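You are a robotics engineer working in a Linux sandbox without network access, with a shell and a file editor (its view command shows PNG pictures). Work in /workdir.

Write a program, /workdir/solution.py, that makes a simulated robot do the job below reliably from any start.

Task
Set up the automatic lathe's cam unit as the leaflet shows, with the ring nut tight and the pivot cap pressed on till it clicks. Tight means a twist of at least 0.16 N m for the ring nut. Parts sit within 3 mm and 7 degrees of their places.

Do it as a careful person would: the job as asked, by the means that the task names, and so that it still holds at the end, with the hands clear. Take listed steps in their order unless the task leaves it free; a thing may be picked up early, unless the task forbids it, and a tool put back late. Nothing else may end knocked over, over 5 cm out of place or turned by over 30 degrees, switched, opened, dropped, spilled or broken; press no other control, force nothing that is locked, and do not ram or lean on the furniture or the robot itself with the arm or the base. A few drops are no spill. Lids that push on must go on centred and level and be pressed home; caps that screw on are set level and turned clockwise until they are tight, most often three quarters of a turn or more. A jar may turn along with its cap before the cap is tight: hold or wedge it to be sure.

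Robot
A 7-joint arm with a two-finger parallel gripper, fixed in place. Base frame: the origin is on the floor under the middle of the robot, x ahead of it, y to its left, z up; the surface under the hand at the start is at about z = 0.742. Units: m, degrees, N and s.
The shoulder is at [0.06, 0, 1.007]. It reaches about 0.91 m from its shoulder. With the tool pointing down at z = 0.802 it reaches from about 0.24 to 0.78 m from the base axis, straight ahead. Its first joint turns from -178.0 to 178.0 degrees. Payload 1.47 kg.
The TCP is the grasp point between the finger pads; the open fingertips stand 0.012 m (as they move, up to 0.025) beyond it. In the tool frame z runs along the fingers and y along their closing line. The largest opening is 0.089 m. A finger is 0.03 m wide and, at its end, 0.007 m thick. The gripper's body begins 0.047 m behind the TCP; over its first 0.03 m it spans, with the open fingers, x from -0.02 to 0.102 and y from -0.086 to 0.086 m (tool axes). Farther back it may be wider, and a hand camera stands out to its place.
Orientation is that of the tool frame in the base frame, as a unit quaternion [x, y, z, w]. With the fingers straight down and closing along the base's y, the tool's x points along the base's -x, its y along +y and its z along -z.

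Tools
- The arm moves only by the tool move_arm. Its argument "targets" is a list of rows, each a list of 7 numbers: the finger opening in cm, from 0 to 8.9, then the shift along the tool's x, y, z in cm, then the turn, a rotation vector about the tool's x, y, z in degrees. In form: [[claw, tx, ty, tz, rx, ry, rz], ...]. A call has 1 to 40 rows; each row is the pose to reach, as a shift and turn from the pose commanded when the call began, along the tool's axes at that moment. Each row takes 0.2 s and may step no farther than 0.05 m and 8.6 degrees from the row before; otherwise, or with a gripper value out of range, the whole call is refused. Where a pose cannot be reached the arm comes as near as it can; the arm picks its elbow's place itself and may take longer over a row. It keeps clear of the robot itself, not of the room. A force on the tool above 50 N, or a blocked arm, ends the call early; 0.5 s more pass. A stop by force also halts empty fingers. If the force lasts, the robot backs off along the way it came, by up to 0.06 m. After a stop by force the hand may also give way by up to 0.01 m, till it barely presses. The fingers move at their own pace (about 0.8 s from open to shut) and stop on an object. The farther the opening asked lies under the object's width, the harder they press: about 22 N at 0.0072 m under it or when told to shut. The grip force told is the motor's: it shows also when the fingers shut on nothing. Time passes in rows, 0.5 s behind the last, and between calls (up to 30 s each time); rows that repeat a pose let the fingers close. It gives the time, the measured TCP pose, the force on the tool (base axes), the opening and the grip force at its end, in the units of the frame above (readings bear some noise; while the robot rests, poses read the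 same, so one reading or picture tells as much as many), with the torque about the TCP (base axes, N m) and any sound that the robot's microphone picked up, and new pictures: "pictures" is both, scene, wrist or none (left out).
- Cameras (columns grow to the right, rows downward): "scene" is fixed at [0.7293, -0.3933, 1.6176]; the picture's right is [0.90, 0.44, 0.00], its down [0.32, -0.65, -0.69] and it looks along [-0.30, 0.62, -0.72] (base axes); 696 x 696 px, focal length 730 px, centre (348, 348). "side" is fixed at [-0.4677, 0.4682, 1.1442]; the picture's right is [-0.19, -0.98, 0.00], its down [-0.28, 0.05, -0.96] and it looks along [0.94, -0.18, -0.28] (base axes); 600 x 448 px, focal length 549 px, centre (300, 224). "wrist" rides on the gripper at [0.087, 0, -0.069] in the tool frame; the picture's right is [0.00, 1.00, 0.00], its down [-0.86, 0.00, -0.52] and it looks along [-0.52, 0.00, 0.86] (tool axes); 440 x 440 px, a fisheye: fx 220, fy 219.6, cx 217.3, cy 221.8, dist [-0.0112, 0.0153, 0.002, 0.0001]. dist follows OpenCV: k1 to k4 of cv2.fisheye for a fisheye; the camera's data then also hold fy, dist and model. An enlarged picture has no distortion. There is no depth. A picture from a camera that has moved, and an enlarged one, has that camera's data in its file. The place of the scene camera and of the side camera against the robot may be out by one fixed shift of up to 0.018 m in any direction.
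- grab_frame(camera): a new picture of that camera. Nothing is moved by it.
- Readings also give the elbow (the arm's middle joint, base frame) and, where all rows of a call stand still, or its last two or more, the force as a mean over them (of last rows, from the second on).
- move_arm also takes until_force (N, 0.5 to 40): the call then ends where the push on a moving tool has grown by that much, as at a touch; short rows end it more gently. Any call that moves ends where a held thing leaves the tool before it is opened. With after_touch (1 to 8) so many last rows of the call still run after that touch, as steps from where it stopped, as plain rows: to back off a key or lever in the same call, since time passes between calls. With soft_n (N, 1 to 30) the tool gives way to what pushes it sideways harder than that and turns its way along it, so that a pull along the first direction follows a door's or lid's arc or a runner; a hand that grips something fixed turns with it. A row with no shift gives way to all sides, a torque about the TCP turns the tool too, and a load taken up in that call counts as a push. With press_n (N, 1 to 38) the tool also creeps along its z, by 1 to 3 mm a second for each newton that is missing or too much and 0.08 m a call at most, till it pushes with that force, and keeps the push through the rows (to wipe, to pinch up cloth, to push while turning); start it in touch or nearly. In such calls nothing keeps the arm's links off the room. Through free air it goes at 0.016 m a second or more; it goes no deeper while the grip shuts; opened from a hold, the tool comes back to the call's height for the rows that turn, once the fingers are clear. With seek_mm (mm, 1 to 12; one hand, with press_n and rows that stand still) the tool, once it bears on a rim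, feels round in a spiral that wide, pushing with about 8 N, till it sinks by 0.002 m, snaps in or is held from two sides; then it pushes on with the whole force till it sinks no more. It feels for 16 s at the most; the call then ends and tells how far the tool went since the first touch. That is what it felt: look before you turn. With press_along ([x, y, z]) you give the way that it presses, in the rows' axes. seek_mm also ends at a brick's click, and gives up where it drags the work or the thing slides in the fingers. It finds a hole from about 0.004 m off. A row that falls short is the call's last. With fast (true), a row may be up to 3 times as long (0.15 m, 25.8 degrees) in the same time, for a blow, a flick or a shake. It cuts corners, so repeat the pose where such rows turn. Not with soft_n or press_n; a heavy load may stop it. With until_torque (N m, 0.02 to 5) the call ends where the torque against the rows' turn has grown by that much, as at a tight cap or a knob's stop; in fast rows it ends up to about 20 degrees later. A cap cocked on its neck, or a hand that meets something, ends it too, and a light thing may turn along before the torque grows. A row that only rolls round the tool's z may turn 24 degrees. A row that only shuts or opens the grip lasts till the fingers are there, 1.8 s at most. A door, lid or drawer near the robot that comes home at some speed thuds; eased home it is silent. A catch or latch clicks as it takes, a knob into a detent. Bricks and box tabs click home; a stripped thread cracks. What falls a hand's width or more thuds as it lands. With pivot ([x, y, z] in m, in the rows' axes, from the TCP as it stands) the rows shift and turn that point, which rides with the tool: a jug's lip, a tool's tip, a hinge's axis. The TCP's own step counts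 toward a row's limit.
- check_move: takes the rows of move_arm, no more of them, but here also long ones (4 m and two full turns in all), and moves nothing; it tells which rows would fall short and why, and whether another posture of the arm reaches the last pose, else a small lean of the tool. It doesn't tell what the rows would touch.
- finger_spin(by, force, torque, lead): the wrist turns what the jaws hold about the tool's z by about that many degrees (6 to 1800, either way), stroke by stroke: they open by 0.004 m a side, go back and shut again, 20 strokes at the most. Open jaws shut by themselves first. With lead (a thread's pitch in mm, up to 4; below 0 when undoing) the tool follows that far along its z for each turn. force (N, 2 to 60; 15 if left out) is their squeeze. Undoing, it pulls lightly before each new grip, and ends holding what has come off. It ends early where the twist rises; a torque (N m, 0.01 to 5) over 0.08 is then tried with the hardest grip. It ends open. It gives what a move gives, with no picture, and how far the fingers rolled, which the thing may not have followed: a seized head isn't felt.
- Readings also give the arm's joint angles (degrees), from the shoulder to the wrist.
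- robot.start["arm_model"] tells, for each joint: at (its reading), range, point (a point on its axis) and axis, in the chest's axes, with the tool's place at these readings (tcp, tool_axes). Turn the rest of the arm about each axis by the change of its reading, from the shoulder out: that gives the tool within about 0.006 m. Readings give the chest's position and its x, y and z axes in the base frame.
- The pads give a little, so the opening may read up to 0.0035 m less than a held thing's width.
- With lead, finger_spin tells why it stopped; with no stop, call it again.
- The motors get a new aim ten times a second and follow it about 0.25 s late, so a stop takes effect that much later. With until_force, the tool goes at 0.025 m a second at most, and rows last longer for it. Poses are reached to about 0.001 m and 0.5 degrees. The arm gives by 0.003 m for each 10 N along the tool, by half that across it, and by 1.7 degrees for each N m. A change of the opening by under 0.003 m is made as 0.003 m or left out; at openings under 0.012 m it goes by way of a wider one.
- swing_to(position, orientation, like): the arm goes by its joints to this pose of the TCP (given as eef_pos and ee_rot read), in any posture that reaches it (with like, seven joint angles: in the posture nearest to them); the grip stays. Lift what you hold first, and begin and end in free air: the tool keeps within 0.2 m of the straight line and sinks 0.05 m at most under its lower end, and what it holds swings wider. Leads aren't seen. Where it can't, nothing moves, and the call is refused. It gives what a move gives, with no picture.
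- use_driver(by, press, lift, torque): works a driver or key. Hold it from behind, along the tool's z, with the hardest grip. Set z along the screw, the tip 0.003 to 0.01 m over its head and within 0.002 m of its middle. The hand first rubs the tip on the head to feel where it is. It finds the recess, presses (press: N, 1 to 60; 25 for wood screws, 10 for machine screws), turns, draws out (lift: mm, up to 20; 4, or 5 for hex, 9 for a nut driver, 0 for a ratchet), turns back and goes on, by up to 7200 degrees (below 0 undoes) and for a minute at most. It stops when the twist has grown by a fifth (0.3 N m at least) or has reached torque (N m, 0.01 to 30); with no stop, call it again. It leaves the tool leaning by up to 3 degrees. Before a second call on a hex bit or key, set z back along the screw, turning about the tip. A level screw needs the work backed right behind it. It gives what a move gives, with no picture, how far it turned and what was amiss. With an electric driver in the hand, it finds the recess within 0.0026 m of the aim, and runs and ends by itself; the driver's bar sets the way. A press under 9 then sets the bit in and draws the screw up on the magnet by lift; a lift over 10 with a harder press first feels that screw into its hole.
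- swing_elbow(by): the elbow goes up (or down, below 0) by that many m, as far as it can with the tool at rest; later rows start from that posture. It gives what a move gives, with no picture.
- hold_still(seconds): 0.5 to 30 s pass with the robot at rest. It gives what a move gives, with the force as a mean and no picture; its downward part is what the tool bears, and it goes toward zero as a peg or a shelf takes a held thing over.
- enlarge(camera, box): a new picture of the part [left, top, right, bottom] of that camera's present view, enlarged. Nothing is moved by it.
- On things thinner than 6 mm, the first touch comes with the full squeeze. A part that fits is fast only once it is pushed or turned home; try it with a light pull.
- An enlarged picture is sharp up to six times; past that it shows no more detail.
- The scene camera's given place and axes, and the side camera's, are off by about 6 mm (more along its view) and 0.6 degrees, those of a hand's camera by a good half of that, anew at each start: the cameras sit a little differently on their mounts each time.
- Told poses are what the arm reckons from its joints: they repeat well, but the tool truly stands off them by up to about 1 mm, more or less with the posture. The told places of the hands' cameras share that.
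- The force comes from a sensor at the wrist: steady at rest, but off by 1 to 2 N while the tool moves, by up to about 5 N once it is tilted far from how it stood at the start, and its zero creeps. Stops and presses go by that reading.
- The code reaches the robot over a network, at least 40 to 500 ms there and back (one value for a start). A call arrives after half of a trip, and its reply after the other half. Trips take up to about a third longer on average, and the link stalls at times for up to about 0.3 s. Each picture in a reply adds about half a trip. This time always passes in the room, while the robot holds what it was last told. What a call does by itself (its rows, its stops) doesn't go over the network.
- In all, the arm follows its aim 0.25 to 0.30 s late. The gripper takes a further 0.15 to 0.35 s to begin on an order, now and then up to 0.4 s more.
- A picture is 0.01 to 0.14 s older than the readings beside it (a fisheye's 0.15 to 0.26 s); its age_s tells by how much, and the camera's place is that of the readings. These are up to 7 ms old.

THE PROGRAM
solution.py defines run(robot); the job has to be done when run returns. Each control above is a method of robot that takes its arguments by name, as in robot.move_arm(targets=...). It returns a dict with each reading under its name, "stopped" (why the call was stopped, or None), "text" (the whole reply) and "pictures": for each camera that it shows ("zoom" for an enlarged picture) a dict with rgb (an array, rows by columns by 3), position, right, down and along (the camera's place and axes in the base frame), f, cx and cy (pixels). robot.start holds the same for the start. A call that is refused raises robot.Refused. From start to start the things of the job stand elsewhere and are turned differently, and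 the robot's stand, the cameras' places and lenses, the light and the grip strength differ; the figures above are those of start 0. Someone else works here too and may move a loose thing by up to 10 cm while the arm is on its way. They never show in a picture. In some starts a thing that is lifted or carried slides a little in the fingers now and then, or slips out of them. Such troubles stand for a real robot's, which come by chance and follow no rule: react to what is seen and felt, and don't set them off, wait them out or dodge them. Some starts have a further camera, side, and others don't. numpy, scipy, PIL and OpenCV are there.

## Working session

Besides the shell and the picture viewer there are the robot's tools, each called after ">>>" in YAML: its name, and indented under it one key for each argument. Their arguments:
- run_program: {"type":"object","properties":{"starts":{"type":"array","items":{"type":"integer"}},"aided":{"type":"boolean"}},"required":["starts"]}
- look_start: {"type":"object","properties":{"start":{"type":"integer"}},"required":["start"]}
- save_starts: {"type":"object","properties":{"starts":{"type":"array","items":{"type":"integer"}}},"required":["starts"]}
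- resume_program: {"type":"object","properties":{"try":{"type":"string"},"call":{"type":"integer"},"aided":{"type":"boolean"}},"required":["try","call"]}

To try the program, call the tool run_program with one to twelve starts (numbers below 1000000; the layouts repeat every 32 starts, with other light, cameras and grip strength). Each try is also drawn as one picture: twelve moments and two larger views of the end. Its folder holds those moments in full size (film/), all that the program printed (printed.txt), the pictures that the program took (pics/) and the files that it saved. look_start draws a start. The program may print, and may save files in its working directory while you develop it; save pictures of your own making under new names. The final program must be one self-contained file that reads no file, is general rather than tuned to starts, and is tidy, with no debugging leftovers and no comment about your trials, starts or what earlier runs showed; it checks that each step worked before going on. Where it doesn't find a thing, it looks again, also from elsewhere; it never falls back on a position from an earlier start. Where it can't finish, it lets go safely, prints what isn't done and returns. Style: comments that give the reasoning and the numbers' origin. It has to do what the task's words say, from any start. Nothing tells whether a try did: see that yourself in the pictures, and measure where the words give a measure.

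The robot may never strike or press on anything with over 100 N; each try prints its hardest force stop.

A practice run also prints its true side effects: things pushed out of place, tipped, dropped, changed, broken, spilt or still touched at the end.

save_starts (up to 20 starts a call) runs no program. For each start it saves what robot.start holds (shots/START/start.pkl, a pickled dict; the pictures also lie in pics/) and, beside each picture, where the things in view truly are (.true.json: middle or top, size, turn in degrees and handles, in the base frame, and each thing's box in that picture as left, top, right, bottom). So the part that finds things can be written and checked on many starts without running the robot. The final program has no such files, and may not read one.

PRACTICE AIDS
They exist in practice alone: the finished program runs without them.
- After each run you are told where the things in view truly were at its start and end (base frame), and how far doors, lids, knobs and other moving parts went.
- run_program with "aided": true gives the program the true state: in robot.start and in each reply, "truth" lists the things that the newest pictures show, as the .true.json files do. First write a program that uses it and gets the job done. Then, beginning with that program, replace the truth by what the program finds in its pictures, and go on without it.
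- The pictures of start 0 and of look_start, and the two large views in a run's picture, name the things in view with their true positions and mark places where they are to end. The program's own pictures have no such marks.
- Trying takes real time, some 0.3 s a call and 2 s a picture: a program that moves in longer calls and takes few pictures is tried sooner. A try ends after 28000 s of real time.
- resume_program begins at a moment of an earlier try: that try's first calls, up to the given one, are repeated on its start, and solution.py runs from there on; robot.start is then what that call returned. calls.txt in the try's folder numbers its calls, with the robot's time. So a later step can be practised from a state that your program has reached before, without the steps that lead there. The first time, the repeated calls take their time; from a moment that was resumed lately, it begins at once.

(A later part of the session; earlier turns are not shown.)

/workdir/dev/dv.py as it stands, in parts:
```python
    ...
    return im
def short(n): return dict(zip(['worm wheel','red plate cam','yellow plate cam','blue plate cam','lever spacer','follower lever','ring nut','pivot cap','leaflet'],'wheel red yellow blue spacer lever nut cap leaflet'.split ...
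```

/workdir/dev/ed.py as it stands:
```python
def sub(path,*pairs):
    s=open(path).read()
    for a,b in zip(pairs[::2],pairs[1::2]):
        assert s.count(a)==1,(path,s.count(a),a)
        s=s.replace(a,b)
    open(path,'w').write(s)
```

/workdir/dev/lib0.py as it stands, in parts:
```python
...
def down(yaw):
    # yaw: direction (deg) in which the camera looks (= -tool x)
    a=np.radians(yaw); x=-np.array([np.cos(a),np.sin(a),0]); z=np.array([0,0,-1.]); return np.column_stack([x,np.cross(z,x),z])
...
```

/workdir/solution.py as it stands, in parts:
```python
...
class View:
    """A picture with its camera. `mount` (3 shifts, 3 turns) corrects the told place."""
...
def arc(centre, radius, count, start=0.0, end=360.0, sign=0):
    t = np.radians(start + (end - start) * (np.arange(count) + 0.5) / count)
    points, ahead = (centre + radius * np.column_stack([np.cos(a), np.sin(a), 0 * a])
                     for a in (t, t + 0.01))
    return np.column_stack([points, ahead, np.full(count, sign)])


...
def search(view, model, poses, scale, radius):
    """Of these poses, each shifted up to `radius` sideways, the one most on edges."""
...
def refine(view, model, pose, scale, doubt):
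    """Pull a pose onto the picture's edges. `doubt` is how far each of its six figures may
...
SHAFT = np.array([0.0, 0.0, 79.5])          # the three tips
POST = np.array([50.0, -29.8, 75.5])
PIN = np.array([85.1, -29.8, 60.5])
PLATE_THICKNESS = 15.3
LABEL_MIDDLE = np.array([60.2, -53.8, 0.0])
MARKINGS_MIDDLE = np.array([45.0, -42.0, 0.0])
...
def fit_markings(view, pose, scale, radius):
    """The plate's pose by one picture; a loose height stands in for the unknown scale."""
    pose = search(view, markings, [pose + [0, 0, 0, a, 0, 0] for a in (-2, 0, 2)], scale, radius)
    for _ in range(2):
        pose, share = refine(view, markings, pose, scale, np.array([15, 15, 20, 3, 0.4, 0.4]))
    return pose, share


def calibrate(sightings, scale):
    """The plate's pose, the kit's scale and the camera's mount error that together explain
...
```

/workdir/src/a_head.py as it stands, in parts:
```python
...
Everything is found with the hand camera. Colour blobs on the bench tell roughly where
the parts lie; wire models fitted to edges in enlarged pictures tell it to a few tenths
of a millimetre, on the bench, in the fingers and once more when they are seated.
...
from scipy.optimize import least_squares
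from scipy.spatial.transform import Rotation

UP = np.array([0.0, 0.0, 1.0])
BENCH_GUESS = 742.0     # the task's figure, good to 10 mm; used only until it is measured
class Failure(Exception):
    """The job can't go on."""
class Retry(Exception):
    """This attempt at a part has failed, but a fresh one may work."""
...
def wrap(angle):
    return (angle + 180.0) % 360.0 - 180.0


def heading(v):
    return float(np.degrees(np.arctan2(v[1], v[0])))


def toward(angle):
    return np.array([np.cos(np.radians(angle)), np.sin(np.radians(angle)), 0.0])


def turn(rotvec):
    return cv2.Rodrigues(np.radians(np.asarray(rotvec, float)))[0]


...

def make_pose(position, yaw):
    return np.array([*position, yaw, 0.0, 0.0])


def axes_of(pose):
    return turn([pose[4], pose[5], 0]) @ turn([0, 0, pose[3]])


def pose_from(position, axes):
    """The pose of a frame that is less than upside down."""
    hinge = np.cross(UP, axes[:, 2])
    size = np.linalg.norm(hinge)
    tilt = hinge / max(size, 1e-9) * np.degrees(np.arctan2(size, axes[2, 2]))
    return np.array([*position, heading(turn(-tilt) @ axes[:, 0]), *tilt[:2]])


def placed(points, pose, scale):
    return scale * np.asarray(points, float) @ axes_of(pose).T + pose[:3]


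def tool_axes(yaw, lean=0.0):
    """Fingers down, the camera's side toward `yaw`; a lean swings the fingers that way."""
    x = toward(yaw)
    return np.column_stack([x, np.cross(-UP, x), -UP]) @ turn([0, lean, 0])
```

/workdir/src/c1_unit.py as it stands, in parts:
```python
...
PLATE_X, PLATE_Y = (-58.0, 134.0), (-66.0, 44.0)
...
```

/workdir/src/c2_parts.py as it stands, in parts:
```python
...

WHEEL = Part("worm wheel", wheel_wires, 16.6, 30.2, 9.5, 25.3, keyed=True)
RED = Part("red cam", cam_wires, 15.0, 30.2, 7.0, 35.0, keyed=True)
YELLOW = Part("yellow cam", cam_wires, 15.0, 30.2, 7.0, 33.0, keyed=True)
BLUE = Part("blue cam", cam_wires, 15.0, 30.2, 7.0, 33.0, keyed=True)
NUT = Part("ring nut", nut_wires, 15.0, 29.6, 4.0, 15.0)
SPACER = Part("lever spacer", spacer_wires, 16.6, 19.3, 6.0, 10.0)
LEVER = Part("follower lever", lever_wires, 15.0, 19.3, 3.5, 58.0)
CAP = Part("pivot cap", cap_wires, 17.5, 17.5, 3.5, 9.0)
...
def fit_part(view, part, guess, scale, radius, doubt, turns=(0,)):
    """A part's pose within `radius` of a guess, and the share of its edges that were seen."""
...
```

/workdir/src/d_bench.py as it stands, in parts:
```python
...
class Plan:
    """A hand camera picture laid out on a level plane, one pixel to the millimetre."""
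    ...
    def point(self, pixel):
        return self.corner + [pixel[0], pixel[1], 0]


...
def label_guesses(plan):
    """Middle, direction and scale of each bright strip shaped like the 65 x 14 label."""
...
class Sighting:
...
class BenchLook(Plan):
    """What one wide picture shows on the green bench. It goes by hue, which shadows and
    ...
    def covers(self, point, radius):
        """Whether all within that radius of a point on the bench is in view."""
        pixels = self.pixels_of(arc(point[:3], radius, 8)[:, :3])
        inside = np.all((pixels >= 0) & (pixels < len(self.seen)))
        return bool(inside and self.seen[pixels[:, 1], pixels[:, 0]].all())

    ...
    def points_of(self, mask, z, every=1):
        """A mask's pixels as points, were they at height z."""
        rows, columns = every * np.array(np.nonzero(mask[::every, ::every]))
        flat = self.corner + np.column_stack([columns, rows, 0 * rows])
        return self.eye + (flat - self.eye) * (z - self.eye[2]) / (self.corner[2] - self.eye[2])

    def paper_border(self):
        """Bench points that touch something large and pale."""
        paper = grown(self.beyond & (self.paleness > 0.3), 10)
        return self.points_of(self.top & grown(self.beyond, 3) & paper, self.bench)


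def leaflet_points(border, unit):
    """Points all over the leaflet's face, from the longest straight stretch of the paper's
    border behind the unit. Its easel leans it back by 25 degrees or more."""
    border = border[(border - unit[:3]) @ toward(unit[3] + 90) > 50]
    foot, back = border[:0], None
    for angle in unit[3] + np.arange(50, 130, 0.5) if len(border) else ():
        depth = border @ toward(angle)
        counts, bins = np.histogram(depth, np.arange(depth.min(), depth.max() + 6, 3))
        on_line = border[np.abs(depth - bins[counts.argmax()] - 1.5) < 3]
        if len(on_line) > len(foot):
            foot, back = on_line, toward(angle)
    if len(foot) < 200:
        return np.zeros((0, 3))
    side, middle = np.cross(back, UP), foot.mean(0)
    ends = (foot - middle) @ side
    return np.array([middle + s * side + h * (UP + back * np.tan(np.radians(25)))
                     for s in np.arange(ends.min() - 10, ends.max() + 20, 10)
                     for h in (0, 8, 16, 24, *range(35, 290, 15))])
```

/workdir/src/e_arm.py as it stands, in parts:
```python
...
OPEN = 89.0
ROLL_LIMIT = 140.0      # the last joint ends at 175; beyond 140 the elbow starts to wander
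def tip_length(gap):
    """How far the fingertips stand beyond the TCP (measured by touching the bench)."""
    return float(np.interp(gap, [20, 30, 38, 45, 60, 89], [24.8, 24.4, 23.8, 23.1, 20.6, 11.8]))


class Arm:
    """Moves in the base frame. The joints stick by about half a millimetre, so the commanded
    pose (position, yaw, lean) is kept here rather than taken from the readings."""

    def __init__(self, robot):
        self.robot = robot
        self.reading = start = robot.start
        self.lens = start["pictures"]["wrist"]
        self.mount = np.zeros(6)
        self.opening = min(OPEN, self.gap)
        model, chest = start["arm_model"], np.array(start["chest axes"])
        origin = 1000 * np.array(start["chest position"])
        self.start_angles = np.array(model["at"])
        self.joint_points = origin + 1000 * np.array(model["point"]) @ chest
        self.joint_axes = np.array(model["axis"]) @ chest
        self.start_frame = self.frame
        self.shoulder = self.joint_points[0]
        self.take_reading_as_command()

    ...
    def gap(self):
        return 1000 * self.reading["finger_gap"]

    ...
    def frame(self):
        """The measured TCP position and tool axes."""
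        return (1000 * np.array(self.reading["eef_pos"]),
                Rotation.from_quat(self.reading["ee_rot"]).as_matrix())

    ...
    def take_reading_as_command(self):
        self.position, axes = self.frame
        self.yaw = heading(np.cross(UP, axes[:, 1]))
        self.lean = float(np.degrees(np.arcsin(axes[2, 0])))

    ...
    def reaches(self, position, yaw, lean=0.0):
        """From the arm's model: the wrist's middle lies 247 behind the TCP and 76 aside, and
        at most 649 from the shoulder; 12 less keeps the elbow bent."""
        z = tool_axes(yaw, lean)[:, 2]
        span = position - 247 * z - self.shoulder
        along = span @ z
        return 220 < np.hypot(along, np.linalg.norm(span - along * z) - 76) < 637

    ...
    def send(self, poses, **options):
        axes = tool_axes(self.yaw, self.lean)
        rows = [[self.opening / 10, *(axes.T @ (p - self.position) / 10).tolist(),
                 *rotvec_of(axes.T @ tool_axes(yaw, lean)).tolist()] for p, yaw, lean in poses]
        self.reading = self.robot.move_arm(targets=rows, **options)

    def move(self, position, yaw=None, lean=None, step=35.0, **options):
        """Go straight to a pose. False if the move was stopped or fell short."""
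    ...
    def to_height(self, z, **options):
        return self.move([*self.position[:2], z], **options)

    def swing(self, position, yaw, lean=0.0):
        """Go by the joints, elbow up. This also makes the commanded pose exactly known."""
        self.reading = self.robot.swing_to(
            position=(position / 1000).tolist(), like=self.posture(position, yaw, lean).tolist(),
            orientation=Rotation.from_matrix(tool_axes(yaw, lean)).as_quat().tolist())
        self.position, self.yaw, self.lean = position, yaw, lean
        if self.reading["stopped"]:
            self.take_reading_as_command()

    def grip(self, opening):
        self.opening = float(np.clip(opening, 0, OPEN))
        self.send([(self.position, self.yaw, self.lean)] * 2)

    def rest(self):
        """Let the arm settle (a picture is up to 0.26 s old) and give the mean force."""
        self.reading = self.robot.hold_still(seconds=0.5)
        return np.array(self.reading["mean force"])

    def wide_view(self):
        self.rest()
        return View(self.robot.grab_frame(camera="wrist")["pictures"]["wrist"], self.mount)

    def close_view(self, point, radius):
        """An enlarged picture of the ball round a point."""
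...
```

View /workdir/start0/pics/000_side.png

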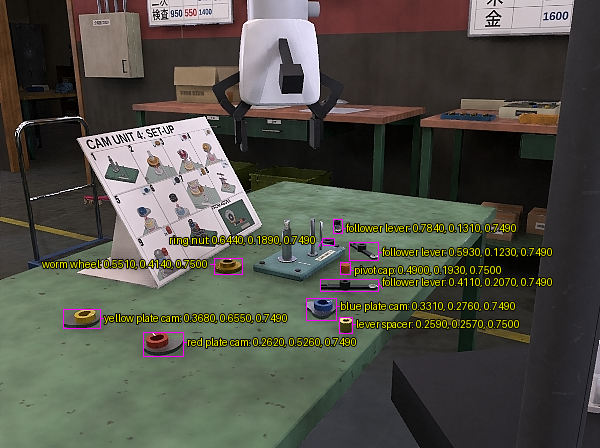

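```bash
cd /workdir && python3 - <<'E'
import sys; sys.path.insert(0,'dev')
from ed import sub
sub('src/d_bench.py','Its easel leans it back by 25 degrees or more.','Its easel leans it back by 35 degrees; 32 is on the safe side.','np.radians(25)','np.radians(32)')
sub('src/e_arm.py','''class Arm:
''','''def clearance(points, position, axes, gap):
    """The least distance between points and the hand, which comes down from above."""
    x, y, z = ((points - position) @ axes).T
    tip, half = tip_length(gap), gap / 2
    # Boxes, measured in pictures: x from and to, |y| from and to, height over the fingertips.
    boxes = [(-15, 15, 0, half + 7, 0), (-8, 8, 0, half + 13, 8),          # pads, their backing
             (-13, 13, 0, half + 32, 40), (-13, 13, 0, half + 47, 55),     # finger links
             (-28, 28, 0, 52, tip + 47), (0, 112, 0, 18, tip + 50),        # body, camera
             (-60, 0, 0, 52, tip + 85)]                                    # connector box
    return min(np.linalg.norm(np.maximum([np.maximum(x0 - x, x - x1), np.abs(y) - y1,
                                          z - tip + height], 0), axis=0).min()
               for x0, x1, _, y1, height in boxes)


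class Arm:
''')
sub('src/c2_parts.py','wheel_wires, 16.6, 30.2, 9.5,','wheel_wires, 16.6, 30.2, 9.8,')
E
cat > src/f_job.py <<'E'
# ---------------------------------------------------------------- the job

TRAVEL = 155.0          # the TCP over the bench: what it holds then clears the shaft's tip
COLLAR = 3.0            # the collars at the foot of shaft and post, on which the stacks rest
# Where to look at the bench from, in the unit's frame: x, y and the camera's side.
STATIONS = [(-180, -50, 180), (45, -50, 180), (45, -50, 0), (270, -50, 0),
            (340, 70, 45), (45, 30, 90), (-260, 70, 135), (-360, -110, 180),
            (45, -200, 180), (45, -200, 0), (440, -110, 0)]
ON_BENCH = (5, 5, 0.5, 10, 0.3, 0.3)    # how far the six figures of a pose may be off
IN_HAND = (3, 3, 3, 5, 3, 3)


class Job:
    def __init__(self, robot):
        self.robot, self.arm = robot, Arm(robot)
        self.unit, self.scale, self.bench = None, 1.0, BENCH_GUESS
        self.sightings = []
        self.leaflet = np.zeros((0, 3))
        self.stacks = {"shaft": [], "post": []}

    # ------------------------------------------------------------ finding things

    def first_sight_of_unit(self):
        """Look for the plate's label, first where the scene camera is aimed."""
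        arm, plate = self.arm, BENCH_GUESS + PLATE_THICKNESS
        scene = View(self.robot.start["pictures"]["scene"])
        aim = scene.eye + scene.axes[:, 2] * (BENCH_GUESS - scene.eye[2]) / scene.axes[2, 2]
        for aside in (0, 20, -20, 45, -45):
            bearing = arm.bearing(aim) + aside
            spot = np.array([*arm.shoulder[:2], BENCH_GUESS]) + 400 * toward(bearing)
            arm.swing(spot + 230 * UP, bearing, 25)
            plan = Plan(arm.wide_view(), spot + 150 * toward(bearing), 300, plate)
            for middle, angle, scale in label_guesses(plan):
                view = arm.close_view(middle, 90)
                guesses = [make_pose(middle - scale * turn([0, 0, a]) @ LABEL_MIDDLE, a)
                           for a in (angle, angle + 180)]
                pose, share = max((fit_markings(view, guess, scale, 5) for guess in guesses),
                                  key=lambda fit: fit[1])
                # The label alone, as when it is taken the wrong way round, makes up 0.71.
                if share > 0.85:
                    ratio = (plate - view.eye[2]) / (pose[2] - view.eye[2])
                    at = view.eye + ratio * (pose[:3] - view.eye)
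                    return view, make_pose(at, pose[3]), scale * ratio
        raise Failure("the cam unit is nowhere to be seen")

    def measure_unit(self):
        """Views with the hand turned and leaning both ways tell the camera's mount error
        from the plate's place."""
        view, pose, scale = self.first_sight_of_unit()
        sightings = [(view, pose)]
        for side, lean, at in ((90, 10, (45, -90, 150)), (0, 20, (45, -55, 150)),
                               (0, -15, (45, -55, 140)), (180, -15, (45, -55, 140)),
                               (180, 20, (45, -55, 150))):
            self.arm.move(placed(at, pose, 1), pose[3] + side, lean)
            view = self.arm.close_view(placed(MARKINGS_MIDDLE, pose, scale), 75)
            seen, share = fit_markings(view, pose, scale, 25)
            if share > 0.6:
                sightings.append((view, seen))
        self.unit, self.scale, self.arm.mount, miss = calibrate(sightings, scale)
        if len(sightings) < 5 or miss > 0.5:
            raise Failure("the views of the cam unit don't agree")
        self.bench = self.unit[2] - PLATE_THICKNESS * self.scale

    def hover(self, point, yaw, height=TRAVEL):
        """Go over a point, fingers down, as near as the arm and its wrist allow."""
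        arm, at = self.arm, np.array([*point[:2], self.bench + height])
        while arm.radius(at) > 500 and not arm.reaches(at, yaw):
            at -= 5 * toward(arm.bearing(at))
        arm.move(at, arm.bearing(at) - np.clip(arm.roll(at, yaw), -125, 125), 0)

    def look(self):
        """Take a wide picture and bring the list of sighted parts up to date."""
        look = BenchLook(self.arm.wide_view(), self.unit, self.scale)
        self.sightings = look.sightings + [
            old for old in self.sightings
            if not look.covers(old.pose, old.part.span + 10)
            and all(np.linalg.norm(old.pose[:2] - new.pose[:2]) > 15 for new in look.sightings)]
        return look

    def look_from(self, station):
        x, y, side = station
        self.hover(placed((x, y, 0), self.unit, 1), self.unit[3] + side, 215)
        return self.look()

    def survey(self):
        border = [self.look_from(station).paper_border() for station in STATIONS[:4]]
        self.leaflet = leaflet_points(np.vstack(border), self.unit)

    def nearest(self, part, sightings):
        return min((s for s in sightings if s.part is part), default=None,
                   key=lambda s: np.linalg.norm(s.pose[:2] - self.arm.position[:2]))

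    def fit_on_bench(self, part, guess, radius, turns=(0,)):
        view = self.arm.close_view(guess[:3] + 8 * UP, part.span + radius)
        return fit_part(view, part, guess, self.scale, radius, ON_BENCH, turns)

    def find(self, part):
        """A part's pose on the bench, with a look at its surroundings."""
        stations = list(STATIONS[4:] + STATIONS[:4])
        for _ in range(3 * len(STATIONS)):
            sighting = self.nearest(part, self.sightings)
            if sighting is None:
                if not stations:
                    break
                self.look_from(stations.pop(0))
                continue
            self.hover(sighting.pose, self.arm.bearing(sighting.pose))
            self.sightings.remove(sighting)
            look = self.look()
            now = self.nearest(part, look.sightings)
            if now is None or np.linalg.norm(now.pose[:2] - sighting.pose[:2]) > 25:
                continue
            turns = [a + b for a in (0, 180) for b in (-4, -2, 0, 2, 4)] if part is LEVER else [0]
            pose, share = self.fit_on_bench(part, now.pose, 14, turns)
            if share > 0.45:
                return pose, look
            self.sightings.remove(now)
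        raise Failure(f"the {part.name} is nowhere to be seen")

    # ------------------------------------------------------------ planning a grip

    def seat_of(self, place):
        """The pose of the next part on the shaft or the post."""
        x, y, _ = SHAFT if place == "shaft" else POST
        z = COLLAR + sum(part.height for part in self.stacks[place])
        return make_pose(placed((x, y, z), self.unit, self.scale), self.unit[3])

    def fixed_points(self, without=None):
        """Points on the plate, on all that stands on it, and on the leaflet."""
        points = [[(x, y, 4) for x in np.linspace(*PLATE_X, 49) for y in np.linspace(*PLATE_Y, 28)]]
        for place, tip, radius in (("shaft", SHAFT, 9), ("post", POST, 4.5), ("pin", PIN, 2.5)):
            if place == without:
                continue
            rings = [(z, radius) for z in np.linspace(0, tip[2], 16)]
            z = COLLAR
            for part in self.stacks.get(place, ()):
                rings += [(z + 6, part.span), (z + part.height, part.width / 2)]
                z += part.height
            points += [arc([*tip[:2], z], r, 8 + int(r))[:, :3] for z, r in rings]
        return np.vstack([placed(np.vstack(points), self.unit, self.scale), self.leaflet])

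    def neighbours(self, part, pose, look):
        """Points on the tops of the other things on the bench."""
        points = look.points_of(look.things, self.bench + 10, 2)
        x, y, _ = ((points - pose[:3]) @ axes_of(pose) / self.scale).T
        own = (np.hypot(x, y) < part.span + 7) & ((np.abs(y) < 16) | (part is not LEVER))
        return points[~own] + 9 * UP

    def grip_point(self, part, pose, yaw, lean=0.0):
        """The TCP's place for holding a part. A leaning pad holds it near its lower corner."""
        axes = tool_axes(yaw, lean)
        hold = max(part.hold, 7.0) if lean and part is LEVER else part.hold
        height = hold * self.scale + 6 * abs(axes[2, 0])
        return (pose[:3] + height * UP + 9 * np.sign(lean) * axes[:, 0]
                - tip_length(part.width * self.scale) * axes[:, 2])

    def room(self, part, pose, yaw, lean, points):
        """How well a grip keeps clear of these points; below 0 where the arm can't do it."""
        at = self.grip_point(part, pose, yaw, lean)
        roll = abs(self.arm.roll(at, yaw))
        if roll > ROLL_LIMIT or not self.arm.reaches(self.above(at), yaw, lean):
            return -np.inf
        free = clearance(points, at, tool_axes(yaw, lean), part.width * self.scale + 14)
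        return min(free, 10) - roll / 100 - abs(lean) / 5

    def above(self, point):
        return np.array([*point[:2], self.bench + TRAVEL])

    # ------------------------------------------------------------ handling a part

    def pick(self, part, pose, yaw, lean=0.0):
        """Grip a part on the bench, with a last look on the way down."""
        arm, width = self.arm, part.width * self.scale
        at = self.grip_point(part, pose, yaw, lean)
        arm.opening = width + 14
        if not (arm.move(self.above(at), yaw, lean) and arm.move(at + 30 * UP, step=15)):
            raise Retry("the way to it is blocked")
        pose, share = self.fit_on_bench(part, pose, 5)
        if share < 0.45:
            raise Retry("it has been moved")
        at = self.grip_point(part, pose, yaw, lean)
        if not arm.move(at, step=3, until_force=5):
            raise Retry("the fingers met something")
        arm.grip(width - 8)
        arm.rest()
        self.check_grip(part)
        return pose

    def check_grip(self, part):
        if not -4.0 < self.arm.gap - part.width * self.scale < 2.0:
            raise Retry("it is not in the fingers")

    def fit_in_hand(self, view, part, guess, doubt):
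        at, axes = self.arm.frame
        model = part.model(self.scale)

        def between_pads(view, pose):
            wires = model(view, pose)
            aside = (placed(wires[:, :3], pose, self.scale) - at) @ axes[:, 1]
            return wires[np.abs(aside) < part.width * self.scale / 2 - 1]

        guess = search(view, between_pads, [guess], self.scale, 4)
        return refine(view, between_pads, guess, self.scale, np.array(doubt, float))

    def to_hand(self, pose):
        at, axes = self.arm.frame
        return (pose[:3] - at) @ axes, axes.T @ axes_of(pose)

    def from_hand(self, held):
        at, axes = self.arm.frame
        return pose_from(at + axes @ held[0], axes @ held[1])

    def let_go(self, part):
        self.arm.grip(part.width * self.scale + 8)
        self.arm.rest()
        self.arm.to_height(self.bench + TRAVEL, step=15)

    def free_spot(self, part):
        """The most open place on the bench that is in easy reach."""
        for station in STATIONS[1:3] + STATIONS[:1] + STATIONS[3:4]:
            look = self.look_from(station)
            points = look.points_of(look.bare, self.bench, 8)
            taken = np.vstack([look.points_of(~look.bare, self.bench, 4), self.fixed_points()])
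            free = cKDTree(taken[:, :2]).query(points[:, :2])[0]
            radii = np.linalg.norm(points[:, :2] - self.arm.shoulder[:2], axis=1)
            free[(radii < 400) | (radii > 650) | (np.linalg.norm(points[:, :2] - look.eye[:2], axis=1) > 220)] = 0
            if free.max() > max(part.span * self.scale + 12, 45):
                return points[free.argmax()]
        raise Failure("there is no free place on the bench")

    def fetch(self, part):
        """Bring in a part that only a leaning hand reaches."""
        arm, spot = self.arm, self.free_spot(part)
        pose, look = self.find(part)
        points = np.vstack([self.fixed_points(), self.neighbours(part, pose, look)])
        grips = [(yaw, lean) for yaw in range(0, 360, 10) for lean in range(-45, 46, 5)]
        yaw, lean = max(grips, key=lambda grip: self.room(part, pose, *grip, points))
        if self.room(part, pose, yaw, lean, points) == -np.inf:
            raise Failure(f"the {part.name} is out of reach")
        self.pick(part, pose, yaw, lean)
        arm.to_height(self.bench + TRAVEL, step=20)
        yaw += arm.bearing(spot) - arm.bearing(pose)
        at = self.grip_point(part, spot, yaw, lean)
        arm.move(self.above(at), yaw)
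        self.check_grip(part)
        arm.move(at + 25 * UP, step=20)
        arm.move(at + 4 * UP, step=3, until_force=4)
        arm.move(at - 3 * UP, step=1, until_force=3)
        self.let_go(part)
        self.sightings.append(Sighting(part, make_pose(spot, 0)))
        arm.opening = OPEN

    def mount_part(self, part, place):
        arm, seat = self.arm, self.seat_of(place)
        arm.opening = OPEN
        pose, look = self.find(part)
        if not arm.reaches(self.above(pose), 0):
            self.fetch(part)
            pose, look = self.find(part)
        near = np.vstack([self.fixed_points(), self.neighbours(part, pose, look)])
        fixed = self.fixed_points(without=place)
        sides = (0, 180) if part is LEVER else range(0, 360, 10)
        here = {side: self.room(part, pose, pose[3] + side, 0, near) for side in sides}
        there = {side: self.room(part, seat, seat[3] + side, 0, fixed) for side in sides}
        if part.keyed or part is LEVER:
            side = max(sides, key=lambda side: min(here[side], there[side]))
        else:
            side = max(sides, key=here.get)
            seat[3] += max(sides, key=there.get) - side
        pose = self.pick(part, pose, pose[3] + side)

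        view = arm.close_view(pose[:3] + 10 * UP, part.span + 5 if part is LEVER else 22)
        pose, _ = self.fit_in_hand(view, part, pose, ON_BENCH)
        loose, _ = self.fit_in_hand(view, part, pose, IN_HAND)
        held, seeming = self.to_hand(pose), self.to_hand(loose)

        arm.to_height(self.bench + TRAVEL, step=20)
        self.check_grip(part)
        arm.move(self.above(seat), seat[3] + side)
        self.check_grip(part)
        guess = self.from_hand(seeming)
        view = arm.close_view(guess[:3] + 10 * UP, part.span + 5 if part is LEVER else 22)
        now = self.to_hand(self.fit_in_hand(view, part, guess, IN_HAND)[0])
        held = held[0] + now[0] - seeming[0], now[1] @ seeming[1].T @ held[1]
        self.thread(part, place, seat, side, held)
        if part is NUT:
            self.tighten()
        if part is CAP:
            self.press_cap(seat)
        self.let_go(part)
        self.check_seat(part, seat)
        self.stacks[place].append(part)

    def thread(self, part, place, seat, side, held):
        arm = self.arm
        yaw = seat[3] + side
        if part.keyed or part is LEVER:
            yaw += wrap(seat[3] - heading((tool_axes(yaw) @ held[1])[:, 0]))
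        at = seat[:3] - tool_axes(yaw) @ held[0]
        tip = placed(SHAFT if place == "shaft" else POST, self.unit, self.scale)
        arm.move(at + (tip[2] - seat[2] + 4) * UP, yaw, step=10)
        arm.rest()
        floor = max(at[2] - 3, tip[2] - 47 + 1)
        if arm.move(at + 5 * UP, step=2, until_force=5):
            arm.to_height(floor, step=1, until_force=4)
        force = arm.rest()
        return arm.frame[0][2] - at[2]

    def tighten(self):
        pass

    def press_cap(self, seat):
        pass

    def check_seat(self, part, seat):
        self.arm.grip(OPEN)
        view = self.arm.close_view(seat[:3] + 10 * UP, part.span + 10)
        return fit_part(view, part, seat, self.scale, 2, (0.5, 0.5, 3, 5, 0.5, 0.5))


STEPS = [(WHEEL, "shaft"), (RED, "shaft"), (YELLOW, "shaft"), (BLUE, "shaft"), (NUT, "shaft"),
         (SPACER, "post"), (LEVER, "post"), (LEVER, "post"), (LEVER, "post"), (CAP, "post")]


def run(robot):
    job = Job(robot)
    job.measure_unit()
    job.survey()
    for part, place in STEPS:
        for _ in range(4):
            try:
                job.mount_part(part, place)
                break
            except Retry as why:
                print(f"{part.name}: {why}")
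                job.let_go(part)
E
sed -i 's/^from scipy.spatial.transform/from scipy.spatial import cKDTree\nfrom scipy.spatial.transform/' src/a_head.py
cat > dev/wrap.py <<'E'


# ======== development logging
import pickle, traceback, time as _time
np.set_printoptions(precision=2, suppress=True, linewidth=200)
LOG = open('log.txt', 'w'); PICS = []
def log(*a): print(*a, file=LOG, flush=True)
_OFF = {'red plate cam': (7, -4.8), 'yellow plate cam': (0, -6.2), 'blue plate cam': (0, -2), 'follower lever': (7.5, 0)}
class Proxy:
    def __init__(s, robot): s.r = robot; s.start = robot.start; s.Refused = robot.Refused; s.n = 0; s.truth = []
    def __getattr__(s, name):
        f = getattr(s.r, name)
        def call(**k):
            out = f(**k); s.n += 1
            if out.get('truth'): s.truth = out['truth']
            for cam, p in (out.get('pictures') or {}).items():
                PICS.append(dict(n=s.n, cam=cam, pic=p, frame=JOB[0].arm.frame if JOB else None, gap=JOB[0].arm.gap if JOB else None, truth=out.get('truth')))
            if 'eef_pos' in out and name not in ('enlarge', 'grab_frame'):
                extra = {a: b for a, b in out.items() if a not in ('eef_pos','ee_rot','wrist_force','ft_torque','finger_gap','finger_force','joint angles','time','text','truth','pictures','elbow','chest position','chest axes','mean force') and b is not None}
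                kk = {a: b for a, b in k.items() if a not in ('targets', 'position', 'orientation', 'like', 'seconds')}
                if 'targets' in k: kk['rows'] = len(k['targets'])
                log(f'   #{s.n} t{out["time"]:.1f} {name[:5]}', kk, 1000 * np.array(out['eef_pos']), 'F', np.array(out.get('mean force', out['wrist_force'])), 'T', np.array(out['ft_torque']), f'gap {1000*out["finger_gap"]:.1f}/{out["finger_force"]:.0f} q3,7 {out["joint angles"][2]:.0f},{out["joint angles"][6]:.0f}', extra or '')
                if name not in ('move_arm', 'hold_still', 'swing_to') or 'seek_mm' in k or 'press_n' in k: log('      TEXT', out['text'].split('time')[0][:400].replace('\n', ' | '))
            return out
        return call
JOB = []
def brief(v):
    if isinstance(v, Part): return v.name
    if isinstance(v, (tuple, list)): return '(' + ' '.join(brief(x) for x in v[:8]) + ')'
    if isinstance(v, np.ndarray): return str(v) if v.size <= 8 else ('R' + str(pose_from(np.zeros(3), np.diag([1, -1, -1]) @ v)[3:]) if v.shape == (3, 3) else f'<{v.shape}>')
    if isinstance(v, (float, np.floating)): return f'{v:.2f}'
    if isinstance(v, (int, str, bool, np.integer, np.bool_)) or v is None: return str(v)
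    if isinstance(v, BenchLook): return 'look[' + ', '.join(f'{g.part.name} {g.pose[:2].round()}' for g in v.sightings) + ']'
    return type(v).__name__
def traced(cls, name):
    f = getattr(cls, name)
    def g(self, *a, **k):
        if name in ENTER: log('>', name, *map(brief, a))
        try: out = f(self, *a, **k)
        except (Retry, Failure) as e:
            log('!', name, repr(e)); raise
        note = ''
        if name.startswith('fit_') or name == 'check_seat':
            part = [x for x in a if isinstance(x, Part)][0]
            PICS[-1].setdefault('fits', []).append((name, part.name, out, [x for x in a if isinstance(x, (np.ndarray, tuple))]))
            if name == 'fit_in_hand': note = 'hand ' + brief(self.to_hand(out[0]))
            note += f' pic{len(PICS)-1}'
        log('<', name, brief(out), note)
        return out
    setattr(cls, name, g)
ENTER = ('mount_part', 'pick', 'thread', 'fetch', 'tighten', 'press_cap', 'check_seat')
for _n in ENTER + ('look', 'fit_on_bench', 'fit_in_hand', 'free_spot'):
    if hasattr(Job, _n): traced(Job, _n)
_init = Job.__init__
def _init2(self, robot): _init(self, robot); JOB.append(self)
Job.__init__ = _init2
_run = run
def run(robot):
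    try: _run(Proxy(robot))
    except Exception: print(traceback.format_exc()[-900:])
    j = JOB[0]
    pickle.dump(dict(pics=PICS, unit=j.unit, scale=j.scale, mount=j.arm.mount, bench=j.bench), open('out.pkl', 'wb'))
    log('UNIT', j.unit, j.scale)
E
cat > dev/exp1.py <<'E'

def _tighten(self):
    for i in range(3):
        r = self.robot.finger_spin(by=720, force=15, torque=0.25, lead=1.5)
        self.arm.reading = r; log(r['text'])
        if r['stopped']: break
    self.arm.take_reading_as_command()
Job.tighten = _tighten
def _press(self, seat):
    arm = self.arm
    arm.send([(arm.position, arm.yaw, arm.lean)] * 10, press_n=38); log(arm.reading['text'])
    arm.take_reading_as_command()
Job.press_cap = _press
E
cat src/*.py dev/wrap.py dev/exp1.py > solution.py && python3 -c "import ast;ast.parse(open('solution.py').read())"
```

```text
(no output)
```

>>> run_program:
  starts: [4]
  aided: true

```text
start 4: the program ran to its end; ended at 618 s after 346 calls; force stops 0; side effects: none; picture: runs/009_start4/film.png
truly, at the start (base frame, m): worm wheel middle [0.554, 0.424, 0.744], turned -75.0 degrees; red plate cam middle [0.236, 0.557, 0.744], turned -134.0 degrees; yellow plate cam middle [0.391, 0.54, 0.744], turned 5.0 degrees; blue plate cam middle [0.285, 0.337, 0.744], turned -141.0 degrees; lever spacer middle [0.31, 0.445, 0.744], turned -66.0 degrees; follower lever middle [0.413, 0.193, 0.744], turned 121.0 degrees; follower lever middle [0.562, 0.118, 0.744], turned -95.0 degrees; follower lever middle [0.595, 0.273, 0.744], turned 38.0 degrees; ring nut middle [0.589, 0.356, 0.744], turned -17.0 degrees; pivot cap middle [0.224, 0.385, 0.745], turned -162.0 degrees
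truly, at the end (base frame, m): worm wheel middle [0.455, 0.399, 0.763], turned -47.0 degrees; red plate cam middle [0.453, 0.408, 0.779], turned -47.0 degrees; yellow plate cam middle [0.459, 0.403, 0.794], turned -47.0 degrees; blue plate cam middle [0.455, 0.401, 0.81], turned -44.0 degrees; lever spacer middle [0.467, 0.342, 0.763], turned 166.0 degrees; follower lever middle [0.547, 0.437, 0.746], turned -99.0 degrees; follower lever middle [0.463, 0.349, 0.833], turned -49.0 degrees; follower lever middle [0.463, 0.348, 0.818], turned -54.0 degrees; ring nut middle [0.455, 0.399, 0.826], turned -17.0 degrees; pivot cap middle [0.479, 0.436, 0.76], turned -66.0 degrees; leaflet middle [0.657, 0.611, 0.869], turned -54.0 degrees
```

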